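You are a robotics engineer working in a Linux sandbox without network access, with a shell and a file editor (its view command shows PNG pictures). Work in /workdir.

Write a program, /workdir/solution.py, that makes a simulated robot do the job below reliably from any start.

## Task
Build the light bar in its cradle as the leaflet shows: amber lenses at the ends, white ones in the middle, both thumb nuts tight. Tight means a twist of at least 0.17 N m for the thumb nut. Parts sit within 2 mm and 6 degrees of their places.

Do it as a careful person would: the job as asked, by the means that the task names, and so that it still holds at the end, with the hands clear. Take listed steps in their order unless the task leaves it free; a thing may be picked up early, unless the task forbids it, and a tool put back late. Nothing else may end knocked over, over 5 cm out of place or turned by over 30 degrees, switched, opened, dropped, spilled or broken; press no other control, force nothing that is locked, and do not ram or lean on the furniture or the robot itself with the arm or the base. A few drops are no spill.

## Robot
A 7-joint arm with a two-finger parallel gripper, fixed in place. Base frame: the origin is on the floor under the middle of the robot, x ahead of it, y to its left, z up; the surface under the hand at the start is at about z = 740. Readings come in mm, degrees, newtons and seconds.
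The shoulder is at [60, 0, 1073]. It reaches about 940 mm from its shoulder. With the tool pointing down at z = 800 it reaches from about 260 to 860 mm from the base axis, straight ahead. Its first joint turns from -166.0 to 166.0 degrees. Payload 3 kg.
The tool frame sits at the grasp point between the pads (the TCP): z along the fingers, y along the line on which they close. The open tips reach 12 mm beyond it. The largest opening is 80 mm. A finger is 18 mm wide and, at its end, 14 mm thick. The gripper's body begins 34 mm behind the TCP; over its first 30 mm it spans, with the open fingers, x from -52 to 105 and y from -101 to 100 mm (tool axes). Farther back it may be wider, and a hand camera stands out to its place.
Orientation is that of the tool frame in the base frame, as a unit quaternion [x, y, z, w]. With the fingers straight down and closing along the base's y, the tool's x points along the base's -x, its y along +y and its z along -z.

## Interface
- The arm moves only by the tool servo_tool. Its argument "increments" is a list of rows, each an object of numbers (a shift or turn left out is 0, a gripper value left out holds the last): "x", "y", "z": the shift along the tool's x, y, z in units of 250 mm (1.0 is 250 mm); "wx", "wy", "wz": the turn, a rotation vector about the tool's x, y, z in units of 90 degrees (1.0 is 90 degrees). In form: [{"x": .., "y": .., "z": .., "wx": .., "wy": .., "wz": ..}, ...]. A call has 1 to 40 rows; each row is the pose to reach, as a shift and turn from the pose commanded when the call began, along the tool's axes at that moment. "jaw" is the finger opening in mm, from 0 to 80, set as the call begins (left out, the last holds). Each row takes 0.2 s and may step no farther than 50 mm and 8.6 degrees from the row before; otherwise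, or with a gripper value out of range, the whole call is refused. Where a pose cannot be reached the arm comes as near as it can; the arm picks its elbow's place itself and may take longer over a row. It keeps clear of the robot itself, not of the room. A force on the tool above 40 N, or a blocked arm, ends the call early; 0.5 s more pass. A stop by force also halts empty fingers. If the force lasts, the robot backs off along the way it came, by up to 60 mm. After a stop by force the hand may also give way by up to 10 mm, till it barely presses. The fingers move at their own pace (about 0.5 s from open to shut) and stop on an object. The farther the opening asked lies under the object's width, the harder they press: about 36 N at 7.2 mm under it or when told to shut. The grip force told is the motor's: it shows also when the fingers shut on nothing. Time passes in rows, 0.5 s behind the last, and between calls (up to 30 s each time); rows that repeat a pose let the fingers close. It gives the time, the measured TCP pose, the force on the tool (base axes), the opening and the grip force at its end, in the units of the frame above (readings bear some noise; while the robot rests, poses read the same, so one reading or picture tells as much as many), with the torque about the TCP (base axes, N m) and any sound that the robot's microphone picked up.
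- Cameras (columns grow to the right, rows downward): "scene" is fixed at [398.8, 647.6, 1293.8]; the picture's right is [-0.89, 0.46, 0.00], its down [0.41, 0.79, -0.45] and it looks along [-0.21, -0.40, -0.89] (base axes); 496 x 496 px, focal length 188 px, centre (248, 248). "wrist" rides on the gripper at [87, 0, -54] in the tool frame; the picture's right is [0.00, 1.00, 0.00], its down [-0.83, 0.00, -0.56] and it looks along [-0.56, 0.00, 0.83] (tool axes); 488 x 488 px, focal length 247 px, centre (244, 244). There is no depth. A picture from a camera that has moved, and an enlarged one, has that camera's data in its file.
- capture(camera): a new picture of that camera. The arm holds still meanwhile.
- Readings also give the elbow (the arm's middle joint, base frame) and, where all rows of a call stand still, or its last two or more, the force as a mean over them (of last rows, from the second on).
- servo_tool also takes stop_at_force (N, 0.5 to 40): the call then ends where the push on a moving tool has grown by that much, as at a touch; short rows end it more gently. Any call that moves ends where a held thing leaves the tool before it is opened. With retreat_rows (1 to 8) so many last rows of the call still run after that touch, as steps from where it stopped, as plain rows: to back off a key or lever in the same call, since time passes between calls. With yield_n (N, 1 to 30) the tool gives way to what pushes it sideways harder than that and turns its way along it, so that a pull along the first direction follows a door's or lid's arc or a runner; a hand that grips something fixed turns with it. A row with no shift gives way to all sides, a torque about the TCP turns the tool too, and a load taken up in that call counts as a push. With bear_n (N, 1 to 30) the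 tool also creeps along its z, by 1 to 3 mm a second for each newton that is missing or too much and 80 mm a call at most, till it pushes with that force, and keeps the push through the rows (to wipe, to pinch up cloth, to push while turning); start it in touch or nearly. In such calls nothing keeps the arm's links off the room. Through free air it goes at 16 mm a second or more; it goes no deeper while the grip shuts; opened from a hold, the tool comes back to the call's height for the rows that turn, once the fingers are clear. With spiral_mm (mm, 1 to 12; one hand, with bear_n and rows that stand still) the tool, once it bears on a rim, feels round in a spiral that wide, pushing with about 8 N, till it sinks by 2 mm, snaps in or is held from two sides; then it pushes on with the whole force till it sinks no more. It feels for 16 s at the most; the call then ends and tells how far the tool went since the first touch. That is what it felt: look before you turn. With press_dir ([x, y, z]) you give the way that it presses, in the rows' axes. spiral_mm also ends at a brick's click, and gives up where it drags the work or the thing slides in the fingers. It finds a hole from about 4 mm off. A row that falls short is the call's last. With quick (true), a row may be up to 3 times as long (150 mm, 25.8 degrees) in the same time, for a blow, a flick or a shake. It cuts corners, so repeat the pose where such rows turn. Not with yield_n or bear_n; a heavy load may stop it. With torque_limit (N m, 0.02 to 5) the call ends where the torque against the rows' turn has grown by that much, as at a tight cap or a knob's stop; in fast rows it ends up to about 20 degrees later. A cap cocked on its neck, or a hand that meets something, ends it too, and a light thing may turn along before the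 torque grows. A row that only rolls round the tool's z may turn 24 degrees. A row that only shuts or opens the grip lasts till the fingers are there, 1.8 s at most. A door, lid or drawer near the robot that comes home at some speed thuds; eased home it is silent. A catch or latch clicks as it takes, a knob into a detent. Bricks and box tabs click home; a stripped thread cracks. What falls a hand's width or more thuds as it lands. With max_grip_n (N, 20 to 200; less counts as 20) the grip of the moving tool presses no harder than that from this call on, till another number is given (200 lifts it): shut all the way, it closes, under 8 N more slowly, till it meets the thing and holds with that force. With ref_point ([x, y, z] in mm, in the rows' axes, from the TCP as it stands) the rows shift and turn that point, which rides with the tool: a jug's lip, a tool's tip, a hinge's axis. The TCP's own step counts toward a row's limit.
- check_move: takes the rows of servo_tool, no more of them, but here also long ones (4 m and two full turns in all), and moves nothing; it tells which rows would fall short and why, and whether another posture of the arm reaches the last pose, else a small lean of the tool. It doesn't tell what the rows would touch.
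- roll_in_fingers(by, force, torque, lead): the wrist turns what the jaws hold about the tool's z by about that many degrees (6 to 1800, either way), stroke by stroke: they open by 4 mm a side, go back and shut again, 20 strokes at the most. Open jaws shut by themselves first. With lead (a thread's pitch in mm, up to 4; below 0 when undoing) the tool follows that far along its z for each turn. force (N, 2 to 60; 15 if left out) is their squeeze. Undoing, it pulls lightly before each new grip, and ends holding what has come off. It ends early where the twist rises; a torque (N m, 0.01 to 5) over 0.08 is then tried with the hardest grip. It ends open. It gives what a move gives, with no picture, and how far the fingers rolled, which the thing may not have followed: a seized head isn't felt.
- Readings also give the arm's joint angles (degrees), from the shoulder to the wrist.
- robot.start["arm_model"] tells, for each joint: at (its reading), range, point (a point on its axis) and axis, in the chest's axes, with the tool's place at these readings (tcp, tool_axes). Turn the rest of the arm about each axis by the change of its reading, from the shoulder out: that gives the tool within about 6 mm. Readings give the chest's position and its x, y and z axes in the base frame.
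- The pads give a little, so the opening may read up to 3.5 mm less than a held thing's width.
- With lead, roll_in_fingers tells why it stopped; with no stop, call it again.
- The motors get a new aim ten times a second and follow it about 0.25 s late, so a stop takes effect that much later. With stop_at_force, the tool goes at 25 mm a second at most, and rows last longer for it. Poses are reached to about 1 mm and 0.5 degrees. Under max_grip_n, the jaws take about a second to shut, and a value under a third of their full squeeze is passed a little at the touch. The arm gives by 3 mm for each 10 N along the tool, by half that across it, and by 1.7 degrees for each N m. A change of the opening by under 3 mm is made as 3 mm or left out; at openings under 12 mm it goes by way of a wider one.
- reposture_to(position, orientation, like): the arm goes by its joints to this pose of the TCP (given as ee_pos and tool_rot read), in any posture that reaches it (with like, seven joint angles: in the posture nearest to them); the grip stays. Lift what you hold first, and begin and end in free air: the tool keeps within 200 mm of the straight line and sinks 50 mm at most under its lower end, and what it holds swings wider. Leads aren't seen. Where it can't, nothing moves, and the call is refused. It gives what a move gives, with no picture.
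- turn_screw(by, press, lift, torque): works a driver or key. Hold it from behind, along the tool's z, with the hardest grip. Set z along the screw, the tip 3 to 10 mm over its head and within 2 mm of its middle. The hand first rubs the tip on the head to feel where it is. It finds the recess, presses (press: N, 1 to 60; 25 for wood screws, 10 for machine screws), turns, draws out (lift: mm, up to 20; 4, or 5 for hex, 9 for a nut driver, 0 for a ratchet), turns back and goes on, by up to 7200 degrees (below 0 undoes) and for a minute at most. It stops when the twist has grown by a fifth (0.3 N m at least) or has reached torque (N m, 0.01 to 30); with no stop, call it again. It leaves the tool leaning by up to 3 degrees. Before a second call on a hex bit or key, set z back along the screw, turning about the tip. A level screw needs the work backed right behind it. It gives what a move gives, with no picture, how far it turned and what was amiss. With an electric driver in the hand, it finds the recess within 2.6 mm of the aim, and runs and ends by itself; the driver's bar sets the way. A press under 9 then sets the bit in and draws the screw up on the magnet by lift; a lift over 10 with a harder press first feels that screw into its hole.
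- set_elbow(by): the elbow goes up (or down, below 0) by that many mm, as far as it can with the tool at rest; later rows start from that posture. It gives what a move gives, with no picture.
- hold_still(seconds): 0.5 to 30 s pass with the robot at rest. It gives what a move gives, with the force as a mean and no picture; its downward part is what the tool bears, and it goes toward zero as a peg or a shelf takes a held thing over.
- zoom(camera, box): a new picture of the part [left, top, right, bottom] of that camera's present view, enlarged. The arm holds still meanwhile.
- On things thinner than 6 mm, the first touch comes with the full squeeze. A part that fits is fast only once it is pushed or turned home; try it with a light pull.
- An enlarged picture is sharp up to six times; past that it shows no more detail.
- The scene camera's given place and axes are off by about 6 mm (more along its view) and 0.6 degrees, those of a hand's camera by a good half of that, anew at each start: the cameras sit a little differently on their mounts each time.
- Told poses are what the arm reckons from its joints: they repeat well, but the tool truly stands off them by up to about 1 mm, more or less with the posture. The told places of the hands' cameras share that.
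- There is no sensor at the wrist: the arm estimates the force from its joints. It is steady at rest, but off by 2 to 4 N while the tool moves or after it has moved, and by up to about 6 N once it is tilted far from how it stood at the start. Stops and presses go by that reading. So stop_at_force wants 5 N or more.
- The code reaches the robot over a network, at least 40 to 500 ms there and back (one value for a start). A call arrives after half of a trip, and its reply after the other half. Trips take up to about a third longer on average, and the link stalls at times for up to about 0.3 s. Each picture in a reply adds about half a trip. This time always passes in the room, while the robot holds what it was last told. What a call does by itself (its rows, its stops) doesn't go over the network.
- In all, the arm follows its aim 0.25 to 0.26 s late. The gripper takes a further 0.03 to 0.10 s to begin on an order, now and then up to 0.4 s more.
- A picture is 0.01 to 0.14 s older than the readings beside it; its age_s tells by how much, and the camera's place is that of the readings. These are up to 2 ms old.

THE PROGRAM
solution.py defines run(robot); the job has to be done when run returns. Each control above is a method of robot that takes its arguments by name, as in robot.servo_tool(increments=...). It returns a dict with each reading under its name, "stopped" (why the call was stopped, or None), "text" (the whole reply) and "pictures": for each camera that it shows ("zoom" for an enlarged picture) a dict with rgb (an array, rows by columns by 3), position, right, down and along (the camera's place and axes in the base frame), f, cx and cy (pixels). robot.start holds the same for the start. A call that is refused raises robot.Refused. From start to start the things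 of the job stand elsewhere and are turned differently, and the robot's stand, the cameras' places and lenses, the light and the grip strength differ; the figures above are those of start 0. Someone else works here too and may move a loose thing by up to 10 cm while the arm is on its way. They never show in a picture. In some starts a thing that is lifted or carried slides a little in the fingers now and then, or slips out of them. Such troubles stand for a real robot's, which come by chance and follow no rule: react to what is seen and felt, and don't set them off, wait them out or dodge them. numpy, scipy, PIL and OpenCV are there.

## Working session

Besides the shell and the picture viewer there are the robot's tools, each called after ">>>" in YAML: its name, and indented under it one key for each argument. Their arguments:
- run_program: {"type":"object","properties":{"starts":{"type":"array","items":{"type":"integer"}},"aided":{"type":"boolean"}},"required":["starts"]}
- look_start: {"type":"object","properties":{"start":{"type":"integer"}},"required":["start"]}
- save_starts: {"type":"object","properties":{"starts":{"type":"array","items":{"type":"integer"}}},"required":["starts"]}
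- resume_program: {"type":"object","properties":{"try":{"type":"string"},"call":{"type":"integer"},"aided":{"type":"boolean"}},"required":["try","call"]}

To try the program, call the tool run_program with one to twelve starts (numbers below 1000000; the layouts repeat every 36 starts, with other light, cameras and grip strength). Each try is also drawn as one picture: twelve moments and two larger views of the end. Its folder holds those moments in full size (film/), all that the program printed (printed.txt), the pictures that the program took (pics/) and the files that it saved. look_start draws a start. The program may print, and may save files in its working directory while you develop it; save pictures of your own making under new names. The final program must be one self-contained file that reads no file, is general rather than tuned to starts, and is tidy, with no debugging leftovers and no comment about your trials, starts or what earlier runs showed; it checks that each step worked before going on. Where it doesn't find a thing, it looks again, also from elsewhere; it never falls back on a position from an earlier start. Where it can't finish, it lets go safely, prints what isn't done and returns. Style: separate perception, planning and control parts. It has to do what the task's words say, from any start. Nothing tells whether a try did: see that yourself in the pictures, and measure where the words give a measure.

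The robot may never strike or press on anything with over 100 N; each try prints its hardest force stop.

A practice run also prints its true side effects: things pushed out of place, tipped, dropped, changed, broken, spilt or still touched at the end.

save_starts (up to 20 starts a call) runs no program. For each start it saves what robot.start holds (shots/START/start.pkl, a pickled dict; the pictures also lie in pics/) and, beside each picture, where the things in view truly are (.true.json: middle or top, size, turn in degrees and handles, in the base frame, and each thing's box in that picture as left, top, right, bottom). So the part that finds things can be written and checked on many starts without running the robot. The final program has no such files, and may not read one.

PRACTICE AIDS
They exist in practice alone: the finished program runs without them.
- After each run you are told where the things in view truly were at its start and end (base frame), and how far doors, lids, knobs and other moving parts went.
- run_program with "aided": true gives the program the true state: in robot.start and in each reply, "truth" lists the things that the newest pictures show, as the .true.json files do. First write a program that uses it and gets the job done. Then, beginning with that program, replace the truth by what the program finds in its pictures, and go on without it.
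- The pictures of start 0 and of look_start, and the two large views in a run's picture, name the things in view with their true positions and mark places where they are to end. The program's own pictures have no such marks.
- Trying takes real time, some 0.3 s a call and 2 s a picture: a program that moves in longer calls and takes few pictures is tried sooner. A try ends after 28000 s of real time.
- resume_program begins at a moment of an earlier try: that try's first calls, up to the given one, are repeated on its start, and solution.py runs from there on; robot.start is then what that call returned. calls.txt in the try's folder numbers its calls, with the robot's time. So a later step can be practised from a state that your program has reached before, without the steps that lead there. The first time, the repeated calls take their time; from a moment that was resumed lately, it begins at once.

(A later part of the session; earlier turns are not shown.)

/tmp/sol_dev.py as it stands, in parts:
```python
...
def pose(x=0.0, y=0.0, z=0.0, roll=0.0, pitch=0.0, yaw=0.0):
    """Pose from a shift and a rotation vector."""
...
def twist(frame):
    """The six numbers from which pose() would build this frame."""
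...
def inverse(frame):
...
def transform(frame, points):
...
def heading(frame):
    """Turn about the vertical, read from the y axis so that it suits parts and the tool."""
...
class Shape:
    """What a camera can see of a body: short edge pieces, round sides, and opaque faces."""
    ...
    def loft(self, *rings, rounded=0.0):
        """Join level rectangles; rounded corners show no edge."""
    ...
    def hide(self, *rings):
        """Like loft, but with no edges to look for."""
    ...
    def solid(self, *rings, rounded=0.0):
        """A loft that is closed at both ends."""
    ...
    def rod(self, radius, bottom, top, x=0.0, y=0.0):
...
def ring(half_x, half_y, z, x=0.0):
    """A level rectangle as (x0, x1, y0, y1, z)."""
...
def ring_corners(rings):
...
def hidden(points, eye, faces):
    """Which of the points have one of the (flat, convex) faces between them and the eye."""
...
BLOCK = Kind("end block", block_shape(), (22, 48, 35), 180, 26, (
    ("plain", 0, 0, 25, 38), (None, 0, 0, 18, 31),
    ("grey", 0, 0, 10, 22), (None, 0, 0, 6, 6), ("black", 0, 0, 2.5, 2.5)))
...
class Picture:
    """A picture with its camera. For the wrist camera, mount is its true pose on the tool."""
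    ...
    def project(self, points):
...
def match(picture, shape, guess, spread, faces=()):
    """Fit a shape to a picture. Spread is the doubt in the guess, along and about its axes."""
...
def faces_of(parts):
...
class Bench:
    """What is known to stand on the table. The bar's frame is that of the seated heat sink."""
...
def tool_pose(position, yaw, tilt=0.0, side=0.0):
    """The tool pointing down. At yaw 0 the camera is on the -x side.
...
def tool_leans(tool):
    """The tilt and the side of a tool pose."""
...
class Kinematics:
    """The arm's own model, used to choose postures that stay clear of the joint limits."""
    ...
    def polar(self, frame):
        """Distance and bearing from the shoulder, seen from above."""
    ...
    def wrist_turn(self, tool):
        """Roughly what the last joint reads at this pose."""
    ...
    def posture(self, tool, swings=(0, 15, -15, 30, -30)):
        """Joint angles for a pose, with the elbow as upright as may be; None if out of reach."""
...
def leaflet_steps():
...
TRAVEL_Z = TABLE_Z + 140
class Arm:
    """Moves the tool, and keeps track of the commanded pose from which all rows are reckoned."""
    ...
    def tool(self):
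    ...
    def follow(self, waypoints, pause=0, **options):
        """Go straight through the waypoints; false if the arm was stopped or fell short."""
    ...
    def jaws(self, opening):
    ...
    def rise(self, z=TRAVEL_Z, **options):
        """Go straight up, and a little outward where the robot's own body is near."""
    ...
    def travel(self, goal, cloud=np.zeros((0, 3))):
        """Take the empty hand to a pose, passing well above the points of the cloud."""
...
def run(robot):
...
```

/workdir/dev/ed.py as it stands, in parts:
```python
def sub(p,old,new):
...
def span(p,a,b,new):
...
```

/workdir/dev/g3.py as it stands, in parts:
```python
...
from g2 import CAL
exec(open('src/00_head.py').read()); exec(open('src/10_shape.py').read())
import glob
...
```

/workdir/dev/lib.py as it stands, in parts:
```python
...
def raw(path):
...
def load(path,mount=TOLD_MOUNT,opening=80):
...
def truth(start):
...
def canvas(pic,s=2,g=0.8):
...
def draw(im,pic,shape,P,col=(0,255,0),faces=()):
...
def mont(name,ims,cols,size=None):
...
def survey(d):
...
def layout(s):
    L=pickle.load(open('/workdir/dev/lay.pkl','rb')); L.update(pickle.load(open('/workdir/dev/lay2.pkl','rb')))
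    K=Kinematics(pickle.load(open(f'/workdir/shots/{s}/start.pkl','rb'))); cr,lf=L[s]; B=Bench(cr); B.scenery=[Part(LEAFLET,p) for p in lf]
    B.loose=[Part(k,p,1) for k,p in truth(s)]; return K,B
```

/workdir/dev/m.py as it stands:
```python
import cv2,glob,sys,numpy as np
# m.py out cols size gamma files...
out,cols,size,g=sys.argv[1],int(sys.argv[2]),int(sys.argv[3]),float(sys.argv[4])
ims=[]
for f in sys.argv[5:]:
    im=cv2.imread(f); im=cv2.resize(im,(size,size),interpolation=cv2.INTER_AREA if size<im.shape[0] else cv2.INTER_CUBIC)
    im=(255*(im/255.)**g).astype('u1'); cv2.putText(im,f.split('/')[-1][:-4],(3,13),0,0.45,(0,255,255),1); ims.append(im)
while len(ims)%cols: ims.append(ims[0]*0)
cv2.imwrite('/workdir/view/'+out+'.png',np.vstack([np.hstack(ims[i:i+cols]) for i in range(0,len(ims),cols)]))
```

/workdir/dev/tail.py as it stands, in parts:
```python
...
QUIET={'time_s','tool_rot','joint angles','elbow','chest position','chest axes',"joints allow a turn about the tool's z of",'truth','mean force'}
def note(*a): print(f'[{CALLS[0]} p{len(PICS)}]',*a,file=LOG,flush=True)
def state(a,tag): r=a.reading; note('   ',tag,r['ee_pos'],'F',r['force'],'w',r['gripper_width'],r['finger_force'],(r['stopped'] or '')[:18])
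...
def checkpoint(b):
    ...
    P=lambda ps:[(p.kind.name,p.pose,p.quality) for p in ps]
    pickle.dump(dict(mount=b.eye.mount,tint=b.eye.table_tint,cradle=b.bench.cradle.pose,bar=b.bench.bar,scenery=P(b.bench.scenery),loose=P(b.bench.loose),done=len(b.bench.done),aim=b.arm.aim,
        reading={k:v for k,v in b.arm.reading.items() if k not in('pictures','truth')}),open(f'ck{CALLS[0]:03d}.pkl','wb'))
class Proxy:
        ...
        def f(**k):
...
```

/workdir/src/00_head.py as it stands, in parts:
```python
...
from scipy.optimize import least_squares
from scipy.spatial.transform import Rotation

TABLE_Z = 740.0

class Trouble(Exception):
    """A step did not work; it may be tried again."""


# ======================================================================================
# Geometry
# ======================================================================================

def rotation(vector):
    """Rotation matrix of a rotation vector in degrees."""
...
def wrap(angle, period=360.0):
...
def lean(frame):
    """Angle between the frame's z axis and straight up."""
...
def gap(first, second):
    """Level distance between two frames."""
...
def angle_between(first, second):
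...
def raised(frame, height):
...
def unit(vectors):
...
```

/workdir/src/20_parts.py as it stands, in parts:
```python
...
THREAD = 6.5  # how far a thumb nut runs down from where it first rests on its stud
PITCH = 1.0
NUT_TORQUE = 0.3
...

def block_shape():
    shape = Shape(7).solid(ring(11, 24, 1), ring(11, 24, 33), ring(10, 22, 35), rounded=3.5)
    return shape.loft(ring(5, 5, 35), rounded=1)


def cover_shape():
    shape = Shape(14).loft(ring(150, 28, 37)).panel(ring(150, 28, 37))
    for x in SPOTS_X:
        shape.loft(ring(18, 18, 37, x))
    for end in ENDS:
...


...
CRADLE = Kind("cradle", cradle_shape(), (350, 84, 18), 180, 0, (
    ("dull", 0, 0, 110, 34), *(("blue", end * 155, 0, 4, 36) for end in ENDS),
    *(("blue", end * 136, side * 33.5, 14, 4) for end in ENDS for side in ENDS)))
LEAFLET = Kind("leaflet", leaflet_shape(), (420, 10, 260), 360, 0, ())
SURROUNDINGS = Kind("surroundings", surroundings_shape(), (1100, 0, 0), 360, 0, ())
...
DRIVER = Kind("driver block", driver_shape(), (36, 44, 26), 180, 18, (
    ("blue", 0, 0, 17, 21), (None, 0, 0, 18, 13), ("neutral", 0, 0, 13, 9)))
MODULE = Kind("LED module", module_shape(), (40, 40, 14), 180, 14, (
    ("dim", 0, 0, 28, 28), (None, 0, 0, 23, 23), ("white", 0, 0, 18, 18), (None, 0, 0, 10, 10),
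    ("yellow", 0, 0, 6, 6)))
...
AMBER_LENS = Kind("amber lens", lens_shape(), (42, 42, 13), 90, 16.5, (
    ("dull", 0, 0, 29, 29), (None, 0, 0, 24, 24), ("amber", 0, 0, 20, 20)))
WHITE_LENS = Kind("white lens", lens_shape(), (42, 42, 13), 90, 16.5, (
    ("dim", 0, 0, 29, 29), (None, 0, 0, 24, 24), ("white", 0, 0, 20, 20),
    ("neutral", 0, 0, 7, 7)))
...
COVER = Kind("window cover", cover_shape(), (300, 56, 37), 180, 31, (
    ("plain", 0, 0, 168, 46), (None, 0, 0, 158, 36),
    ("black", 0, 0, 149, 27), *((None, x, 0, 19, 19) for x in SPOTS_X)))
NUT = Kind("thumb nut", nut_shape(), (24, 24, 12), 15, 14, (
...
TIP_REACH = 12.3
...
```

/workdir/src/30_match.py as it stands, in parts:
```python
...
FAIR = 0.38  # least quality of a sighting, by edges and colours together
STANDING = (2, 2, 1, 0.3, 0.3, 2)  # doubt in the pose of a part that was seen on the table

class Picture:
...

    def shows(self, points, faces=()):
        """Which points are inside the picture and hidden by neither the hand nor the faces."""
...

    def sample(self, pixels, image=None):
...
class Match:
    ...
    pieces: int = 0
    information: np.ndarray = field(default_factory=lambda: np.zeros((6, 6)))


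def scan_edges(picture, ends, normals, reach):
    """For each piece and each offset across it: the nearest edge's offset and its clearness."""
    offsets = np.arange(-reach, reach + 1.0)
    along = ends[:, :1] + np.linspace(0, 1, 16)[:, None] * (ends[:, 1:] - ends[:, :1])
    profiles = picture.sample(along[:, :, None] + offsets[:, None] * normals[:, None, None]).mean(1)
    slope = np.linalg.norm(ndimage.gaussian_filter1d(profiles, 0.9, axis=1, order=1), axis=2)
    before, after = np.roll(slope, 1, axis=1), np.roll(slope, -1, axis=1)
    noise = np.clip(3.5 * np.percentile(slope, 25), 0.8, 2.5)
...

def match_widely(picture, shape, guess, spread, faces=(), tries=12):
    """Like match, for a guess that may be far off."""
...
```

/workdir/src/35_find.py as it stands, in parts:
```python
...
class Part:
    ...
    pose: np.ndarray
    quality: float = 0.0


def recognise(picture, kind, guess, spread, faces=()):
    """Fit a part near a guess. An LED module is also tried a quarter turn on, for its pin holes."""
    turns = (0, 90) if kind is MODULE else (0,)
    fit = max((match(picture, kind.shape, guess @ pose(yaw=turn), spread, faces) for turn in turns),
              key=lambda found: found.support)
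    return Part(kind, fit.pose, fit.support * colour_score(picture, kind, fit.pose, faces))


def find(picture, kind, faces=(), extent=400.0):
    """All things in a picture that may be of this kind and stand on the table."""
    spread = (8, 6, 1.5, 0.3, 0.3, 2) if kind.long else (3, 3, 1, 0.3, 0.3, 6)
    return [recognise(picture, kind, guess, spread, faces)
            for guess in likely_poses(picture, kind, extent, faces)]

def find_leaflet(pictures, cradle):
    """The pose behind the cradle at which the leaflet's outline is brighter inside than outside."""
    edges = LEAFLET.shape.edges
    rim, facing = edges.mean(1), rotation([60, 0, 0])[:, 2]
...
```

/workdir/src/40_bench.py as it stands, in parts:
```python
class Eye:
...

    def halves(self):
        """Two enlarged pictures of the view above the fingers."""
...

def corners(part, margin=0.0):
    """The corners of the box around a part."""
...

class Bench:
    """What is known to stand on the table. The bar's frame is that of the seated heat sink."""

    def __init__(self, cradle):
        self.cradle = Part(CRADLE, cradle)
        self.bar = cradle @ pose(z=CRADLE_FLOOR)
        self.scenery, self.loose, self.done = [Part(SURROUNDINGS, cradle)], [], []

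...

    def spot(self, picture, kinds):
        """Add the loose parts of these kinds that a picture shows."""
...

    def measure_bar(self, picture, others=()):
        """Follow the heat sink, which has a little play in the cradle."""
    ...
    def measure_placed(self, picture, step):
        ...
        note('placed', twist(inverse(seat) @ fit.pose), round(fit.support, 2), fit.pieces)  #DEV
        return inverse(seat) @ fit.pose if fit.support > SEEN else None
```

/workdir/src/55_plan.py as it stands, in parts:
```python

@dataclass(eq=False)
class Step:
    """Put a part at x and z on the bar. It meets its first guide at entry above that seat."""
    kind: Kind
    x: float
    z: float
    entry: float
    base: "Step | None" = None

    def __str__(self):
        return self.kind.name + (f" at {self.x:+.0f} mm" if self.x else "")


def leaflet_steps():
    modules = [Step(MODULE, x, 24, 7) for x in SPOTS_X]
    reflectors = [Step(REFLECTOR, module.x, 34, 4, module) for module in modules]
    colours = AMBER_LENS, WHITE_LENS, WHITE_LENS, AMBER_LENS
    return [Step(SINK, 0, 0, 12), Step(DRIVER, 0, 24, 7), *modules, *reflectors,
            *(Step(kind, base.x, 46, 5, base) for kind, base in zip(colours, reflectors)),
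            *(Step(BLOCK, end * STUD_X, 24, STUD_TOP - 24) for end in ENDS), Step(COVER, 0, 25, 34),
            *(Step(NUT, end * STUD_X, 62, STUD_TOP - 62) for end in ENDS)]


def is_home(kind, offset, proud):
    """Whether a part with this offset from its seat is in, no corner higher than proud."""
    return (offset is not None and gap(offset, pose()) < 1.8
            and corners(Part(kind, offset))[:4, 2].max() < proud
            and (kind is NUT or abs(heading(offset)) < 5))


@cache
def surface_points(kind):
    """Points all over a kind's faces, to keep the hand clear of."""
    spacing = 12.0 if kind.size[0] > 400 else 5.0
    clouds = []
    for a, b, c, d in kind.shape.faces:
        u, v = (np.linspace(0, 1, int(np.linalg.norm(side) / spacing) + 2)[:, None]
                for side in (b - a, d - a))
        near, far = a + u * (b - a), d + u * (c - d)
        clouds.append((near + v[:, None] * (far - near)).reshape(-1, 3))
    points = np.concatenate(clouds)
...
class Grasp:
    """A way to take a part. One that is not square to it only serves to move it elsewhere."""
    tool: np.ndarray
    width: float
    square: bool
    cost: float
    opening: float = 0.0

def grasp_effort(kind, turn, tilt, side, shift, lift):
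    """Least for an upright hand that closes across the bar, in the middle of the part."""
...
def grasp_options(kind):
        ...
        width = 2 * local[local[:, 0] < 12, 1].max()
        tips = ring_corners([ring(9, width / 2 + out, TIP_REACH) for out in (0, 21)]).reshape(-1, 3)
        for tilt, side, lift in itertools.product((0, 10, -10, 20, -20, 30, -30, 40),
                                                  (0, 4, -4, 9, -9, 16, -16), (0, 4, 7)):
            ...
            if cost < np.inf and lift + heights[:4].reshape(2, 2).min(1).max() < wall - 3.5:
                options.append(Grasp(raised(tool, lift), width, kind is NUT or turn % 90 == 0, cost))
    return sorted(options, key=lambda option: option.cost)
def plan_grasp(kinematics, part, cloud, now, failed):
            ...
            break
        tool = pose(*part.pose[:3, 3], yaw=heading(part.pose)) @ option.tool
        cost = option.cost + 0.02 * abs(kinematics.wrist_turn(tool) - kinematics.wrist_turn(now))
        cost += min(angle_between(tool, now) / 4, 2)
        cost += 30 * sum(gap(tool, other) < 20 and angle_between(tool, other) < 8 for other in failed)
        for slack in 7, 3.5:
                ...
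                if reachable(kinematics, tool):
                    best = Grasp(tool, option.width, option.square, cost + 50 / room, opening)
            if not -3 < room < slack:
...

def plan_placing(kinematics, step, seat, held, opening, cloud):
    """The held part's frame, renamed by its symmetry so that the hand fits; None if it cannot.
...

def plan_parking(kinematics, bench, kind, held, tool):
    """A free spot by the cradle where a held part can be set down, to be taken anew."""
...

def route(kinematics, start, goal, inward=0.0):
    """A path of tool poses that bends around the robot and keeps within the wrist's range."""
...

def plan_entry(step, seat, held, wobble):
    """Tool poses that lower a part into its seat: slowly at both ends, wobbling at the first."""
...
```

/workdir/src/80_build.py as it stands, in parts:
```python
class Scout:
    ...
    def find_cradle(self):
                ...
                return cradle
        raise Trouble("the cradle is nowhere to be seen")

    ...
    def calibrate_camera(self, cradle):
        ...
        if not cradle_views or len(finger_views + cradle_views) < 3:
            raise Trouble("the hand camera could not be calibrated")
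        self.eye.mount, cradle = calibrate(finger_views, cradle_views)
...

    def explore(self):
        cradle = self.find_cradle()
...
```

```bash
cd /workdir/runs; grep -E 'look .*\] 0\.[0-3][0-9]?$|held .*\] (0\.[0-4][0-9]? [0-9]+|[0-9.]+ [0-9])$' 016_*/log.txt | sed 's/.log.txt//' | cut -c1-110; cat > ../dev/pv.py <<'EOF'
# pv.py size run:pN ...
import sys,glob,subprocess
fs=[]
for a in sys.argv[3:]:
    r,n=a.split(':'); r=r.replace('_','_start'); L=sorted(glob.glob(f'/workdir/runs/{r}/pics/*.png'),key=lambda f:(int(f.split('/')[-1].split('_')[0]),f))
    fs+=[L[int(k)+1] for k in n.split(',')]
subprocess.run(['python3','/workdir/dev/m.py','a',sys.argv[1],sys.argv[2],'0.8']+fs)
EOF
```

```text
016_start0:[140 p56] look [ 0.04 -0.95 -0.07  0.01  0.   -0.16] 0.29
016_start0:[152 p61] look [ 0.25 -0.53 -0.32  0.03  0.    0.05] 0.36
016_start1:[88 p38] look [-1.04 -0.31 -0.79 -0.05 -0.03 90.37] 0.06
016_start1:[143 p58] look [ 0.59 -0.21  0.37 -0.01 -0.    0.01] 0.16
016_start1:[155 p63] held [  1.63   0.41  -3.52  -0.32 -14.1    1.08] 0.86 8
016_start11:[52 p26] look [ 0.18 -1.43  0.1  -0.02 -0.03 91.73] 0.0
016_start16:[131 p54] look [ 3.64  0.53  0.92  0.01  0.04 -2.55] 0.03
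016_start16:[230 p88] held [-4.15  0.81  0.32  2.53 -6.5  27.3 ] 0.35 31
016_start16:[235 p89] look [-0.9   1.57  0.26  0.   -0.01  1.26] 0.11
016_start21:[92 p41] look [ 0.82 -1.31  0.47  0.   -0.05 91.38] 0.0
016_start25:[212 p81] held [ 1.69  2.9   2.13  4.29 -0.04  1.13] 0.67 6
016_start27:[211 p80] look [-0.04  0.15  0.8  -0.03  0.01 -0.3 ] 0.39
016_start35:[199 p76] look [-0.95  1.03 -0.03 -0.   -0.01  0.94] 0.0
016_start35:[213 p82] held [-0.17  0.11 -0.03  0.27  0.14 -0.6 ] 0.49 25
016_start4:[92 p39] held [ 0.93 -1.87  2.84  2.31  1.63 -3.03] 0.19 43
016_start4:[97 p40] look [ 1.22 -1.58 -0.57  0.01  0.05 -0.98] 0.05
```

```bash
cd /workdir/dev; python3 pv.py 5 320 016_0:56,61 016_1:38,58,63 016_11:26 016_16:54,88,89 016_21:41 016_25:81 016_35:76,82 016_4:39,40
```

```text
(no output)
```

View /workdir/view/a.png

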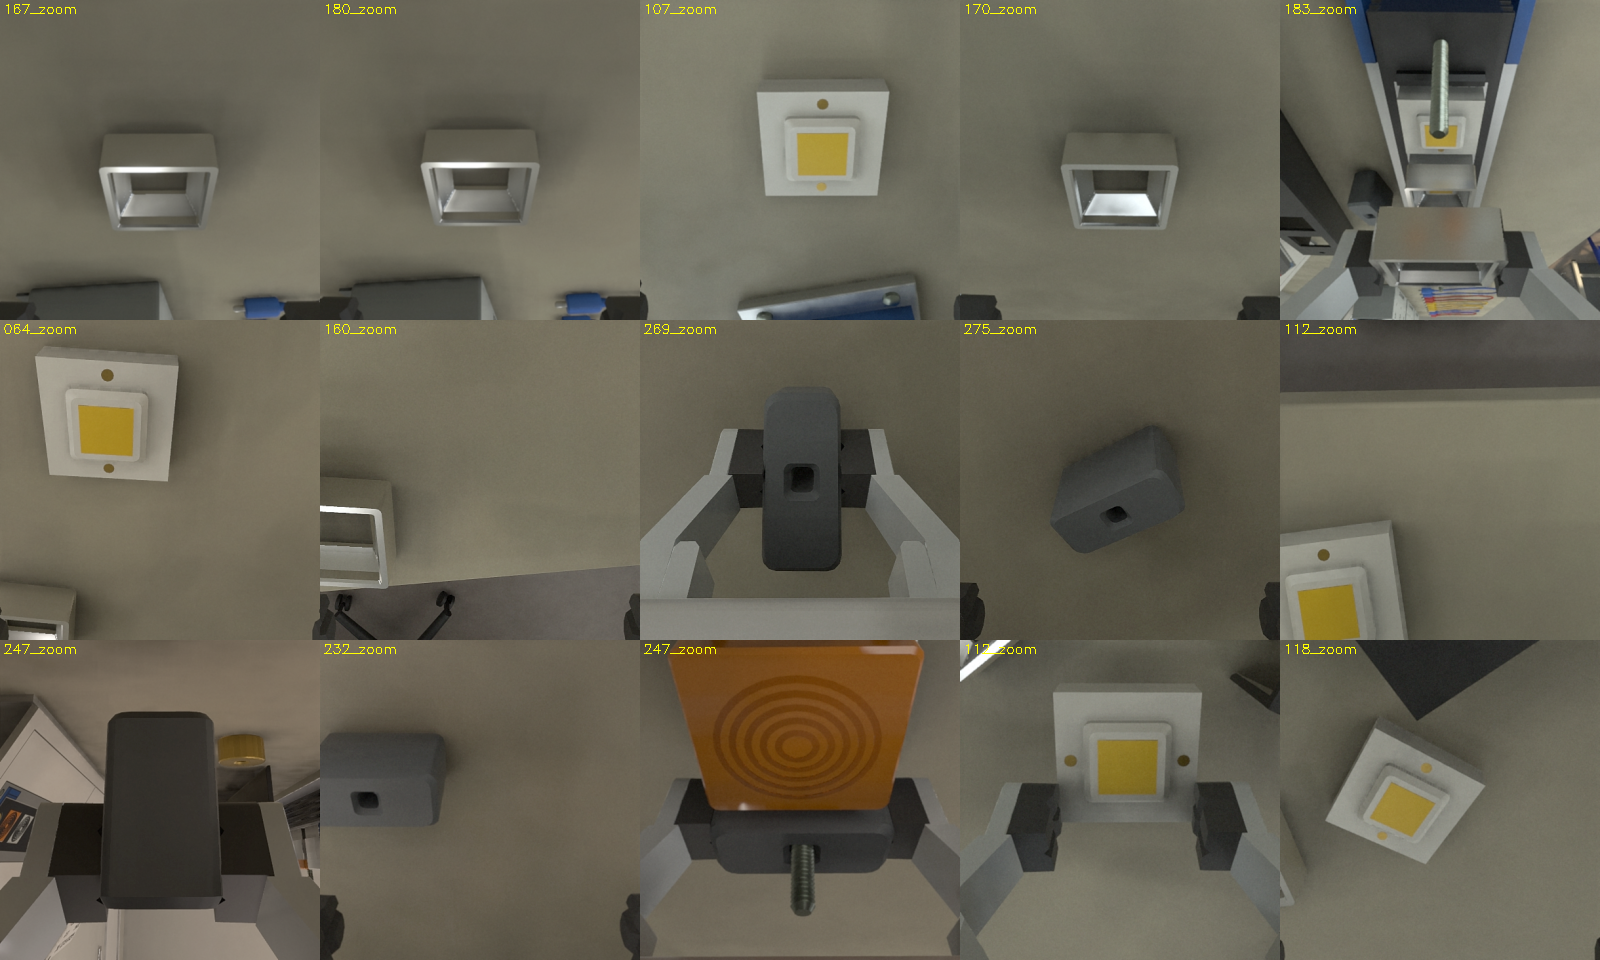

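```bash
cd /workdir/dev; cat >> lib.py <<'EOF'
def runpic(r,n,opening=80):
    d='/workdir/runs/'+r.replace('_','_start'); c=pickle.load(open(sorted(glob.glob(d+'/ck*.pkl'))[0],'rb'))
    L=sorted(glob.glob(d+'/pics/*.png'),key=lambda f:(int(f.split('/')[-1].split('_')[0]),f))
    return c,Picture(raw(L[n+1]),c['mount'],opening,c['tint'])
EOF
cat > t17.py <<'EOF'
from lib import *
ims=[]
for r,n0,x in ('016_11',78,-137),('016_16',93,137):
  for n,op in (n0,80),(n0+1,47.6),(n0+2,47.6),(n0+5,57):
    c,pic=runpic(r,n,op); B=Bench(c['cradle']); B.done=leaflet_steps()[:14]; seat=B.bar@pose(x,0,24); F=faces_of(B.built)
    g=pose(*pic.tool[:2,3],740 if n==n0 else pic.tool[2,3]-26,yaw=heading(pic.tool)) if n<n0+2 else seat
    fit=match(pic,BLOCK.shape,g,(1.5,1.5,.5,.5,.5,1),F); print(twist(inverse(g)@fit.pose),fit.support,fit.pieces)
    im=canvas(pic,2,0.55); draw(im,pic,BLOCK.shape,fit.pose,faces=F); px=pic.project(transform(fit.pose,(0,0,20)))*2
    ims.append(cv2.getRectSubPix(im,(640,640) if op<50 else (480,480),tuple(px)))
mont('a',ims,4,400)
EOF
python3 t17.py
```

```text
[ 0.29 -0.03  0.45  0.02 -0.06 -0.03] 0.7190129278777138 34
[-1.06  0.07  0.14  0.18  0.07 -0.1 ] 0.6926773987054543 34
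[-0.72  0.54  0.48  0.03  0.21  0.11] 0.51981139705509 25
[-0.94  0.07  0.36 -0.04  0.05 -0.19] 0.7609051694148008 27
[ 0.27  0.34  0.16  0.03 -0.32 -0.3 ] 0.6809742157936887 34
[-0.28 -0.04  0.19  0.02  0.29 -0.01] 0.663601694213633 34
[-0.57  0.54  0.11  0.03  0.09 -0.18] 0.5071160414320769 25
[-0.77  1.04 -0.   -0.04 -0.06 -0.21] 0.6903938464090581 25
```

View /workdir/view/a.png

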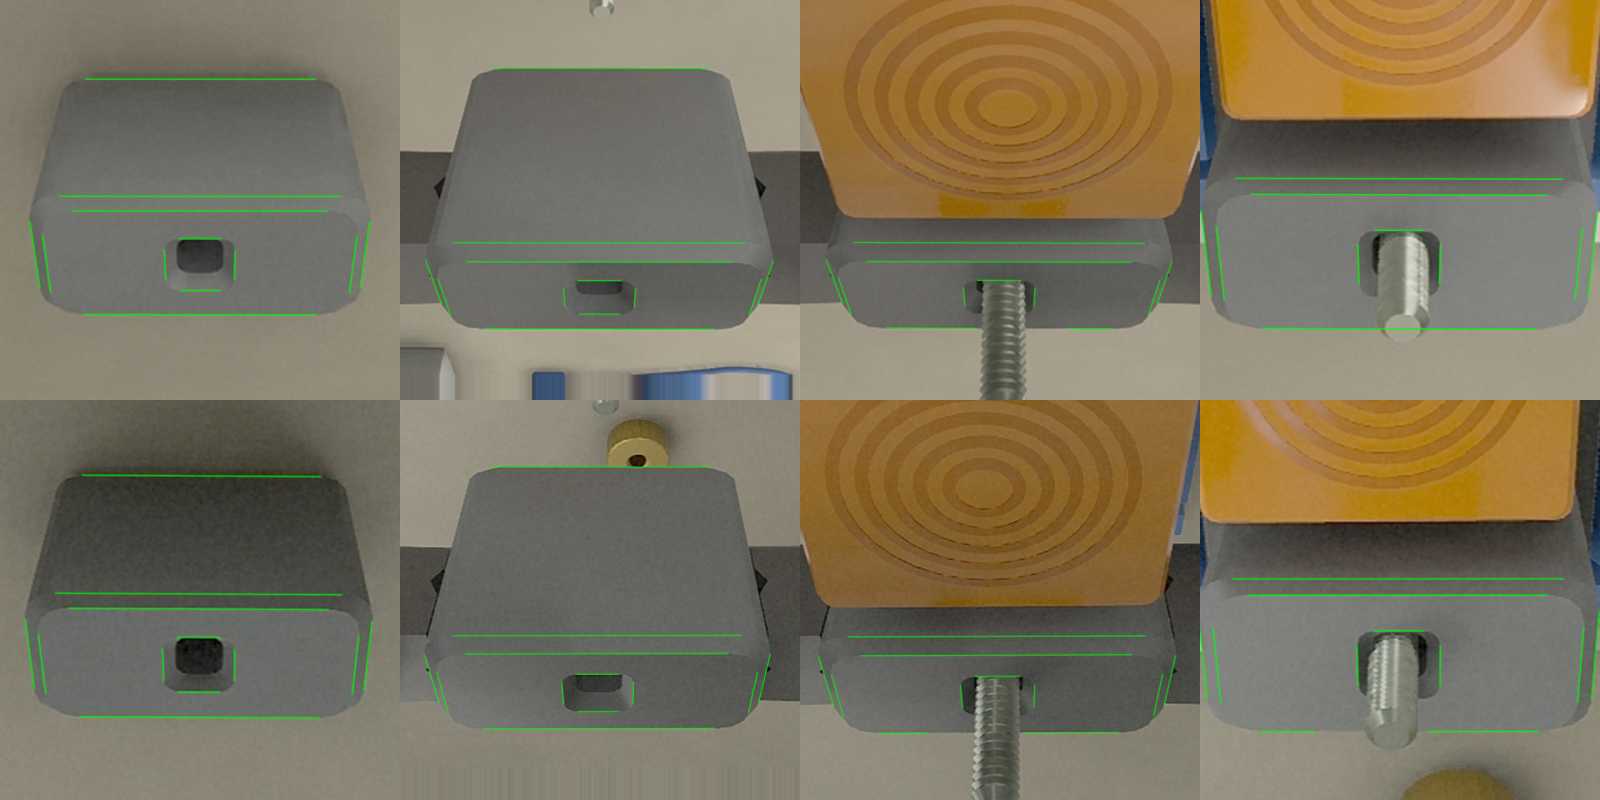

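```bash
cd /workdir/dev; python3 - <<'EOF'
from ed import *
span('20_parts.py','def block_shape','def cover_shape','''def block_shape():
    shape = Shape(7).solid(ring(11, 24, 33), ring(10, 22, 35), rounded=3.5)
    shape.loft(ring(11, 24, 1), rounded=3.5).loft(ring(5, 5, 35), rounded=1)
    for x, y in itertools.product((-7, 7), (-20, 20)):
        shape.rod(4, 2, 31, x, y)
    return shape.hide(ring(11, 20, 1), ring(11, 20, 33)).hide(ring(7, 24, 1), ring(7, 24, 33))


''')
sub('30_match.py','''np.zeros((6, 6)))
''','''np.zeros((6, 6)))

    @property
    def evidence(self):
        return max(self.support - 0.25, 0) * self.pieces

    @property
    def seen(self):
        return self.support > SEEN and self.pieces >= 10
''')
span('30_match.py','def match_widely',None,'''def match_widely(picture, shape, guess, spread, faces=()):
    """Like match, for a guess that may be far off. It takes clearly more evidence to leave it."""
    spread = np.array(spread, float)
    offsets = np.random.default_rng(0).normal(size=(12, 6)) * spread
    offsets[0] = 0
    far = max((match(picture, shape, guess @ pose(*offset), spread / 2, faces)
               for offset in offsets), key=lambda fit: fit.evidence)
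    far, near = (match(picture, shape, start, spread / 4, faces) for start in (far.pose, guess))
    alike = (abs(twist(inverse(near.pose) @ far.pose)) < spread / 3).all()
    return far if far.evidence > (1.0 if alike else 1.25) * near.evidence else near
''')
span('35_find.py','def recognise','def find(','''def fit_standing(picture, kind, guess, spread, faces=()):
    """Fit a part near a guess, also trying the poses in which it would look much the same."""
    fit = match(picture, kind.shape, guess, spread, faces)
    if fit.support < 0.3:
        return fit
    others = [guess @ pose(yaw=90)] if kind is MODULE else []
    others += [fit.pose @ pose(x) for x in range(-60, 61, 12) if kind.long and x]
    return max([fit, *(match(picture, kind.shape, other, spread, faces) for other in others)],
               key=lambda found: found.support * found.pieces / (found.pieces + 10))


def right_colour(picture, kind, frame, faces=()):
    """Amber lenses, and nothing else, have an amber top."""
    points = transform(frame, level_grid((-12, -12), (12, 12), 2.0, kind.size[2]).reshape(-1, 3))
    amber = picture.sample(picture.project(points), picture.colours["amber"])
    visible = picture.shows(points, faces)
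    return (amber[visible].sum() > visible.sum() / 2) == (kind is AMBER_LENS)


''')
span('35_find.py','    return [recognise(picture, kind, guess','\n\ndef find_leaflet','''    fits = [fit_standing(picture, kind, guess, spread, faces)
            for guess in likely_poses(picture, kind, extent, faces)]
    return [Part(kind, fit.pose, fit.support * colour_score(picture, kind, fit.pose, faces))
            for fit in fits if fit.pieces >= (50 if kind.long else 15)]
''')
open('/workdir/src/36_stray.py','w').write('''

def edge_maps(picture, shrink, known):
    """For twelve directions: where the shrunk picture has such an edge, and no known part has."""
    small = cv2.resize(picture.rgb, None, fx=1 / shrink, fy=1 / shrink, interpolation=cv2.INTER_AREA)
    across, down = (cv2.Sobel(np.log(small + 12), -1, *order) / 8 for order in ((1, 0), (0, 1)))
    strength = np.linalg.norm(np.hypot(across, down), axis=2) + 1e-6
    maps = np.float32([np.linalg.norm(down * np.cos(angle) - across * np.sin(angle), axis=2)
                       for angle in np.arange(12) * np.pi / 12])
    maps = (maps / strength) ** 16 * ramp(strength, 0.02, 0.06)
    for part in known:
        edges = transform(part.pose, part.kind.shape.edges)
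        ends = picture.project(edges[picture.shows(edges.mean(1), faces_of(known))]) / shrink
        for line, direction in zip(np.rint(ends).astype(int).tolist(), directions(ends)):
            cv2.line(maps[direction], *line, 0, 3)
    maps = ndimage.gaussian_filter(ndimage.maximum_filter(maps, (1, 2, 2)), (0, 1, 1))
    return maps - 0.7 * ndimage.gaussian_filter(maps, (0, 8, 8))


def directions(ends):
    across, down = (ends[:, 1] - ends[:, 0]).T
    return np.rint(np.arctan2(down, across) * 12 / np.pi).astype(int) % 12


def stray_poses(picture, kind, middle, known):
    """Poses about a place, however tilted or raised, whose edges lie on those of the picture."""
    cell, ray = (3.0 if kind.long else 1.2), middle - picture.eye
    shrink = cell * picture.focal / np.linalg.norm(ray)
    maps = edge_maps(picture, shrink, known)
    pad = int(2.5 * (kind.radius + 20) / cell)
    shifted = np.lib.stride_tricks.sliding_window_view(
        np.pad(maps, ((0, 0), (pad, pad), (pad, pad))), maps.shape[1:], (1, 2))
    tilts, options = range(-45, 46, 15), []
    for z, yaw, roll, pitch in itertools.product(
            (15, 42, 68), np.arange(0, kind.symmetry, 4 if kind.long else 10), tilts,
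            (-12, 0, 12) if kind.long else tilts):
        centre = picture.eye + ray * (TABLE_Z + z - picture.eye[2]) / ray[2]
        frame = pose(*centre, yaw=yaw) @ pose(roll=roll, pitch=pitch) @ pose(z=-kind.size[2] / 2)
        eye = transform(inverse(frame), picture.eye)
        edges = kind.shape.edges[~hidden(kind.shape.edges.mean(1), eye, kind.shape.faces)]
        ends = (picture.project(transform(frame, edges)) - picture.project(centre)) / shrink
        columns, rows = np.clip(np.rint(ends.mean(1)).astype(int) + pad, 0, 2 * pad).T
        scores = shifted[directions(ends), rows, columns].sum(0) / (len(edges) + 15)
        row, column = np.unravel_index(scores.argmax(), scores.shape)
        towards = picture.ray((np.array([column, row]) + 0.5) * shrink - 0.5)
        swing = pose(*picture.eye, *np.degrees(np.cross(unit(ray), towards))) @ pose(*-picture.eye)
        options.append((scores.max(), swing @ frame))
    return [frame for _, frame in sorted(options, key=lambda option: -option[0])[:40]]


def find_stray(pictures, kind, middle, known):
    """A part that fell near a place and lies on other things, from two pictures; None if unseen."""
    options = []
    for first, second in itertools.permutations(pictures):
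        spread = (8, 5, 10, 8, 5, 2) if kind.long else (3, 3, 10, 8, 8, 6)
        fits = [match(first, kind.shape, guess, spread)
                for guess in stray_poses(first, kind, middle, known)]
        for fit in sorted(fits, key=lambda fit: -fit.evidence)[:6]:
            ray = unit(fit.pose[:3, 3] - first.eye)
            other = max((match(second, kind.shape, pose(*ray * depth) @ fit.pose, (2, 2, 2, 4, 4, 2))
                         for depth in range(-18, 19, 6)), key=lambda found: found.evidence)
            both = [match(view, kind.shape, other.pose, (1, 1, 1.5, 2, 2, 1)) for view in pictures]
            if (all(found.seen for found in both) and right_colour(first, kind, other.pose)
                    and not any(np.linalg.norm(part.pose[:3, 3] - other.pose[:3, 3]) < 8
                                for part in known if part.kind is not CRADLE)):
                options.append((sum(found.evidence for found in both), other.pose))
                note('stray', twist(other.pose), [round(found.support, 2) for found in both])  #DEV
    return Part(kind, max(options, key=lambda option: option[0])[1], 1.0) if options else None
''')
sub('30_match.py','''    def shows(self''','''    def ray(self, pixel):
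        return unit(self.camera[:3, :3] @ np.r_[pixel - self.centre, self.focal])

    def shows(self''')
sub('30_match.py','STANDING =','FAINT = 0.26  # least quality of a sighting that is kept for want of a better one\nSTANDING =')
# Part helpers move up next to Part
s=open('/workdir/src/40_bench.py').read(); i=s.index('def corners('); j=s.index('class Bench'); helpers=s[i:j]; open('/workdir/src/40_bench.py','w').write(s[:i]+s[j:])
sub('35_find.py','''    quality: float = 0.0


''','''    quality: float = 0.0

    @property
    def astray(self):
        """Whether it lies on something else than the table."""
        return lean(self.pose) > 4 or self.pose[2, 3] > TABLE_Z + 4.5

    def levelled(self):
        flat = pose(*self.pose[:2, 3], TABLE_Z, yaw=heading(self.pose))
        return Part(self.kind, flat, self.quality)


'''+helpers)
sub('40_bench.py','''    def __init__(self, cradle):''','''    def __init__(self, cradle, steps):''')
sub('40_bench.py','''        self.scenery, self.loose, self.done = [Part(SURROUNDINGS, cradle)], [], []''','''        self.scenery, self.loose, self.refuted = [Part(SURROUNDINGS, cradle)], [], []
        self.steps, self.done = steps, []

    def wanted(self, kind):
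        return sum(step.kind is kind and step not in self.done for step in self.steps)

    def stock(self, kind):
        """The surest sightings of a kind, as many as are still wanted."""
        parts = [part for part in self.loose if part.kind is kind]
        return sorted(parts, key=lambda part: -part.quality)[:self.wanted(kind)]''')
span('40_bench.py','    def spot(','    def measure_bar','''    def spot(self, wides, halves):
        """Add the wanted parts that the pictures show: long ones from afar, small ones enlarged."""
        faces = faces_of(self.scenery + self.built)
        for kind in filter(self.wanted, LOOSE_KINDS):
            for picture in wides if kind.long else halves:
                for part in find(picture, kind, faces):
                    against = self.built + (self.refuted if part.quality < FAIR else [])
                    if part.quality > FAINT and not any(overlap(part, other) for other in against):
                        self.enter(part)
        self.loose = [part for part in self.loose
                      if part.quality > FAIR or part in self.stock(part.kind)]
        note('bench', [(p.kind.name, *p.pose[:2, 3].round().tolist(), round(float(p.quality), 2)) for p in self.loose])  #DEV

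    def enter(self, part):
        rivals = [other for other in self.loose if overlap(part, other)]
        if all(other.quality < part.quality for other in rivals):
            self.loose = [other for other in self.loose if other not in rivals] + [part]

    def forget_missing(self, picture):
        """Strike off the loose parts that should be in plain view and are not."""
        for part in list(self.loose):
            if picture.shows(corners(part)[4:], faces_of(self.everything(part))).all():
                fit = match(picture, part.kind.shape, part.pose, STANDING)
                if not fit.seen and fit.support * colour_score(picture, part.kind, fit.pose) < FAINT:
                    self.loose.remove(part)

    def confirm(self, picture, part):
        """Sharpen a loose part's pose from close by, or strike it off if it is not there."""
        faces = faces_of(self.everything(part))
        fit = fit_standing(picture, part.kind, part.pose, STANDING, faces)
        if fit.support < 0.65:
            wide = match_widely(picture, part.kind.shape, fit.pose, (8, 8, 4, 6, 6, 12), faces)
            moved = Part(part.kind, wide.pose)
            guess = moved.pose if moved.astray else moved.levelled().pose
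            other = fit_standing(picture, part.kind, guess, STANDING, faces)
            fit = other if other.evidence > 1.2 * fit.evidence else fit
        note('look', twist(inverse(part.pose) @ fit.pose), round(fit.support, 2), fit.pieces)  #DEV
        if fit.seen and right_colour(picture, part.kind, fit.pose, faces):
            part.pose, part.quality = fit.pose, max(part.quality, fit.support)
            return True
        self.loose.remove(part)
        self.refuted.append(part)
        return False

''')
sub('40_bench.py','if fit.support > SEEN else None','if fit.seen and right_colour(picture, step.kind, fit.pose) else None')
sub('40_bench.py','''        return inverse(seat) @ fit.pose if fit.seen and right_colour(picture, step.kind, fit.pose) else None''','''        if fit.seen and (step.kind is COVER or right_colour(picture, step.kind, fit.pose)):
            return inverse(seat) @ fit.pose
        return None''')
# planning
span('55_plan.py','def is_home','@cache\ndef surface_points','''def is_home(kind, offset):
    """Whether a part with this offset from its seat is in; a nut need only rest on its thread."""
    if offset is None or gap(offset, pose()) > 2.2:
        return False
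    highest = corners(Part(kind, offset))[:4, 2].max()
    return highest < THREAD + 2 if kind is NUT else highest < 2.8 and abs(heading(offset)) < 5


''')
sub('55_plan.py','''One that is not square to it only serves to move it elsewhere."""''','''An awkward one only serves to move it to a better spot."""''')
sub('55_plan.py','    square: bool\n','    awkward: bool\n')
sub('55_plan.py','''                options.append(Grasp(raised(tool, lift), width, kind is NUT or turn % 90 == 0, cost))''','''                handy = (kind is NUT or turn % 90 == 0) and -10 <= tilt <= 20 and abs(side) < 7
                options.append(Grasp(raised(tool, lift), width, not handy, cost))''')
sub('55_plan.py','option.square','option.awkward')
sub('55_plan.py','''        tips = ring_corners([ring(9, width / 2 + out, TIP_REACH) for out in (0, 21)]).reshape(-1, 3)
''','''        tips = tip_corners(width)
''')
sub('55_plan.py','''def grasp_effort''','''def tip_corners(width):
    """The inner corners of the finger tips when shut on this width, then the outer ones when open."""
    return ring_corners([ring(9, width / 2 + out, TIP_REACH) for out in (0, 21)]).reshape(-1, 3)


def grasp_effort''')
sub('55_plan.py','''        tool = pose(*part.pose[:3, 3], yaw=heading(part.pose)) @ option.tool
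''','''        tool = part.pose @ option.tool
        lift = max(0, TABLE_Z + 1.2 - transform(tool, tip_corners(option.width))[:, 2].min())
        if lift > 2.5:
            continue
        tool = raised(tool, lift)
''')
sub('55_plan.py','''        cost += min(angle_between(tool, now) / 4, 2)
''','''        cost += min(angle_between(tool, now) / 4, 2) + part.astray * abs(tool_leans(tool)).sum() / 2
''')
span('55_plan.py','def plan_parking','def route','''def setting_down(kind, held, spot):
    """The tool pose that stands a held part on a spot, or as nearly so as the hand can lean."""
    tool = spot @ inverse(held)
    tool = tool_pose(tool[:3, 3], heading(tool), *np.clip(tool_leans(tool), (-20, -16), (40, 16)))
    lowest = min(corners(Part(kind, tool @ held))[:, 2].min(),
                 transform(tool, BODY_CORNERS)[:, 2].min() - 6)
    return raised(tool, TABLE_Z - lowest)


def plan_parking(kinematics, bench, kind, held, tool):
    """A free spot by the cradle where a held part can be set down, to be taken anew."""
    cloud = cloud_of(bench.everything())
    half_x, half_y = np.array(kind.size[:2]) / 2 + (10 if kind.long else 22)
    footprint = np.array([(-half_x, half_x, -half_y, half_y, -5, 80)])
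    grip, options = pose(z=-TABLE_Z) @ setting_down(kind, held, pose(z=TABLE_Z)), []
    for x, y, yaw in itertools.product(range(-400, 401, 25), range(-150, 151, 20),
                                       range(0, 360, 180 if kind.long else 45)):
        spot = bench.cradle.pose @ pose(x, y, yaw=yaw)
        if kind.long or 340 < kinematics.polar(spot)[0] < 720:
            roll = abs(kinematics.wrist_turn(spot @ grip) - kinematics.wrist_turn(tool))
            options.append((gap(spot, tool) + roll, spot))
    free = (spot for _, spot in sorted(options, key=lambda option: option[0])
            if box_clearance(footprint, transform(inverse(spot), cloud)) > 0
            and clearance(spot @ grip, 70, cloud) > 3 and reachable(kinematics, spot @ grip))

    def effort(spot):
        grasp = plan_grasp(kinematics, Part(kind, spot), cloud, spot @ grip, [])
        return grasp.cost + gap(spot, tool) / 50 if grasp else np.inf

    return min(itertools.islice(free, 20), key=effort, default=None)


''')
span('55_plan.py','def route','def plan_entry','''def route(kinematics, start, goal):
    """A path of tool poses that bends around the robot and keeps within the wrist's range."""
    first, last = (np.array([*kinematics.polar(tool), tool[2, 3], kinematics.wrist_turn(tool),
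                             *tool_leans(tool)]) for tool in (start, goal))
    _, sweep, _, roll, *leans = last - first
    count = int(max(gap(start, goal) / 30, np.linalg.norm([sweep - roll, *leans]) / 7.4)) + 2
    return [tool_pose(kinematics.place(distance, bearing, z), bearing - wrist, tilt, side)
            for distance, bearing, z, wrist, tilt, side in np.linspace(first, last, count)]


def routes_over_table(kinematics, start, goal, kind, cloud):
    """Routes with their costs, cheapest first: short, and over bare table rather than the work."""
    things, options = cKDTree(cloud[:, :2]), []
    detours = [] if kind.long else itertools.product((95, 150), range(0, 360, 20))
    for reach, way in (0, 0), *detours:
        via = pose(*rotation([0, 0, way])[:, 0] * reach) @ goal
        if reach and not 320 < kinematics.polar(via)[0] < 720:
            continue
        path = route(kinematics, start, via) + route(kinematics, via, goal)[1:] * bool(reach)
        points = np.array([tool[:2, 3] for tool in path])
        exposed = ramp(things.query(points[1:])[0], kind.radius + 15, kind.radius - 10)
        options.append((np.linalg.norm(np.diff(points, axis=0), axis=1) @ (1 + 4 * exposed), path))
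    return sorted(options, key=lambda option: option[0])


def plan_carry(kinematics, start, goal, kind, held, cloud):
    """A low route on which the held part and the hand pass just clear of what stands below."""
    best, best_cost = None, np.inf
    for cost, path in routes_over_table(kinematics, start, goal, kind, cloud):
        if cost > best_cost:
            break
        heights = []
        for tool in path:
            lowest = min(corners(Part(kind, tool @ held))[:, 2].min(), tool[2, 3] - 15)
            flat = Part(kind, tool @ held).levelled().pose
            below = (abs(transform(inverse(flat), cloud)[:, :2]) < np.array(kind.size[:2]) / 2 + 25)
            lift = cloud[below.all(1), 2].max(initial=TABLE_Z + 35) + 16 + 14 * kind.long - lowest
            heights.append(tool[2, 3] + lift + lifted_clear([raised(tool, lift)], 60, cloud, 8))
        heights[-1] = max(heights[-1], goal[2, 3])
        heights = ndimage.grey_dilation(heights, structure=[-40, -20, 0, 0, 0, -20, -40],
                                        mode="nearest")
        path = [raised(tool, z - tool[2, 3]) for tool, z in zip(path, heights)]
        cost += 4 * (heights.max() - heights[-1])
        cost += 300 * sum(kinematics.posture(tool) is None for tool in path[1::3])
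        if cost < best_cost:
            best, best_cost = path, cost
    return best + [goal]


''')
sub('00_head.py','from scipy.spatial.transform','from scipy.spatial import cKDTree\nfrom scipy.spatial.transform')
# scout
span('80_build.py','    def explore(self):','@dataclass\nclass Load','''    def explore(self, steps):
        cradle = self.find_cradle()
        views = self.tour(cradle)
        bench = Bench(self.calibrate_camera(self._cradle_in(views[0], cradle)), steps)
        wides, halves = ([self.eye.picture(view.data) for view in group] for group in views)
        leaflet = find_leaflet(wides, bench.cradle.pose)
        bench.scenery += [leaflet] if leaflet.quality > 10 else []
        bench.spot(wides, halves)
        return bench

    def go_above(self, bench, frame, height, turn):
        """Bring the camera to look down on a place, from the side that the turn gives."""
        distance, bearing = self.kinematics.polar(frame)
        position = self.kinematics.place(np.clip(distance, 330, 720), bearing, TABLE_Z + height)
        goal, cloud = tool_pose(position, bearing + turn, 20), cloud_of(bench.everything())
        self.arm.travel(raised(goal, lifted_clear([goal], 80, cloud, 12)), cloud)

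    def look_over(self, bench, frame):
        """Bring the table around a place up to date."""
        self.go_above(bench, frame, 220, 180 * (self.kinematics.polar(frame)[0] > 480))
        wide = self.eye.wide()
        bench.forget_missing(wide)
        bench.spot([wide], self.eye.halves() + [self.eye.around(frame, 130)])

    def seek_stray(self, bench, kind, frame):
        """Look from two sides for a part that fell on other things; true if it was found."""
        middle, pictures = np.r_[frame[:2, 3], TABLE_Z + 30], []
        for turn in 90, -90:
            self.go_above(bench, frame, 240 if kind.long else 160, turn)
            pictures.append(self.eye.around(pose(*middle), kind.radius + 80))
        part = find_stray(pictures, kind, middle, bench.built + [
            part for part in bench.loose if part.quality > FAIR])
        bench.loose += [part if part.astray else part.levelled()] if part else []
        return part is not None

    def search(self, bench, kind):
        """Look over the whole table from new places, then over the bar, till a part turns up."""
        for stops, turn in ((330, 150, -30, -210, -390, -520), 180), ((300, 100, -100, -300), 90):
            bench.spot(*self.tour(bench.cradle.pose, stops, turn))
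            if bench.stock(kind):
                return
        if not any(self.seek_stray(bench, kind, bench.bar @ pose(x)) for x in (0, -120, 120)):
            raise Stuck(f"no {kind.name} is to be found")


''')
sub('40_bench.py','''    def halves(self):''','''    def around(self, frame, reach):
        """An enlarged picture of the table under a frame."""
        angles = np.arange(8) * np.pi / 4
        rim = frame[:2, 3] + reach * np.c_[np.cos(angles), np.sin(angles)]
        return self.close(np.c_[rim, np.full(8, TABLE_Z + 25)])

    def halves(self):''')
sub('00_head.py','''class Trouble(Exception):
    """A step did not work; it may be tried again."""
''','''class Trouble(Exception):
    """A step did not work; it may be tried again."""


class Stuck(Exception):
    """The job cannot go on."""
''')
sub('80_build.py','raise Trouble("the cradle is nowhere','raise Stuck("the cradle is nowhere')
sub('80_build.py','raise Trouble("the hand camera','raise Stuck("the hand camera')
span('80_build.py','@dataclass\nclass Load',None,'''@dataclass
class Load:
    """What the fingers hold; held is its pose in the tool frame."""
    kind: Kind
    held: np.ndarray
    width: float
    awkward: bool


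class Builder:
    """Works through the leaflet, checking each step before the next."""

    def __init__(self, robot):
        self.kinematics = Kinematics(robot.start)
        self.arm = Arm(robot, self.kinematics)
        self.eye = Eye(robot, self.arm)
        self.scout = Scout(robot, self.kinematics, self.arm, self.eye)
        self.todo, self.failed = leaflet_steps(), []
        self.bench = self.load = None

    def build(self):
        self.bench = self.bench or self.scout.explore(list(self.todo))
        for _ in range(len(self.todo) + 6):
            checkpoint(self)  #DEV
            if self.todo[0].kind is COVER:
                self.inspect()
            step = self.todo[0]
            self.fit(step)
            self.bench.done.append(step)
            if step.kind is NUT:
                self.tighten(step)
            self.todo.pop(0)
            if not self.todo:
                return
        raise Stuck("parts keep coming out of their places")

    def fit(self, step):
        self.failed = []
        for _ in range(10):
            try:
                if not self.load:
                    self.pick(*self.approach(step.kind))
                    if not self.load.awkward and self.place(step):
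                        return
                self.park()
            except Trouble as trouble:
                print(f"{step}: {trouble}")
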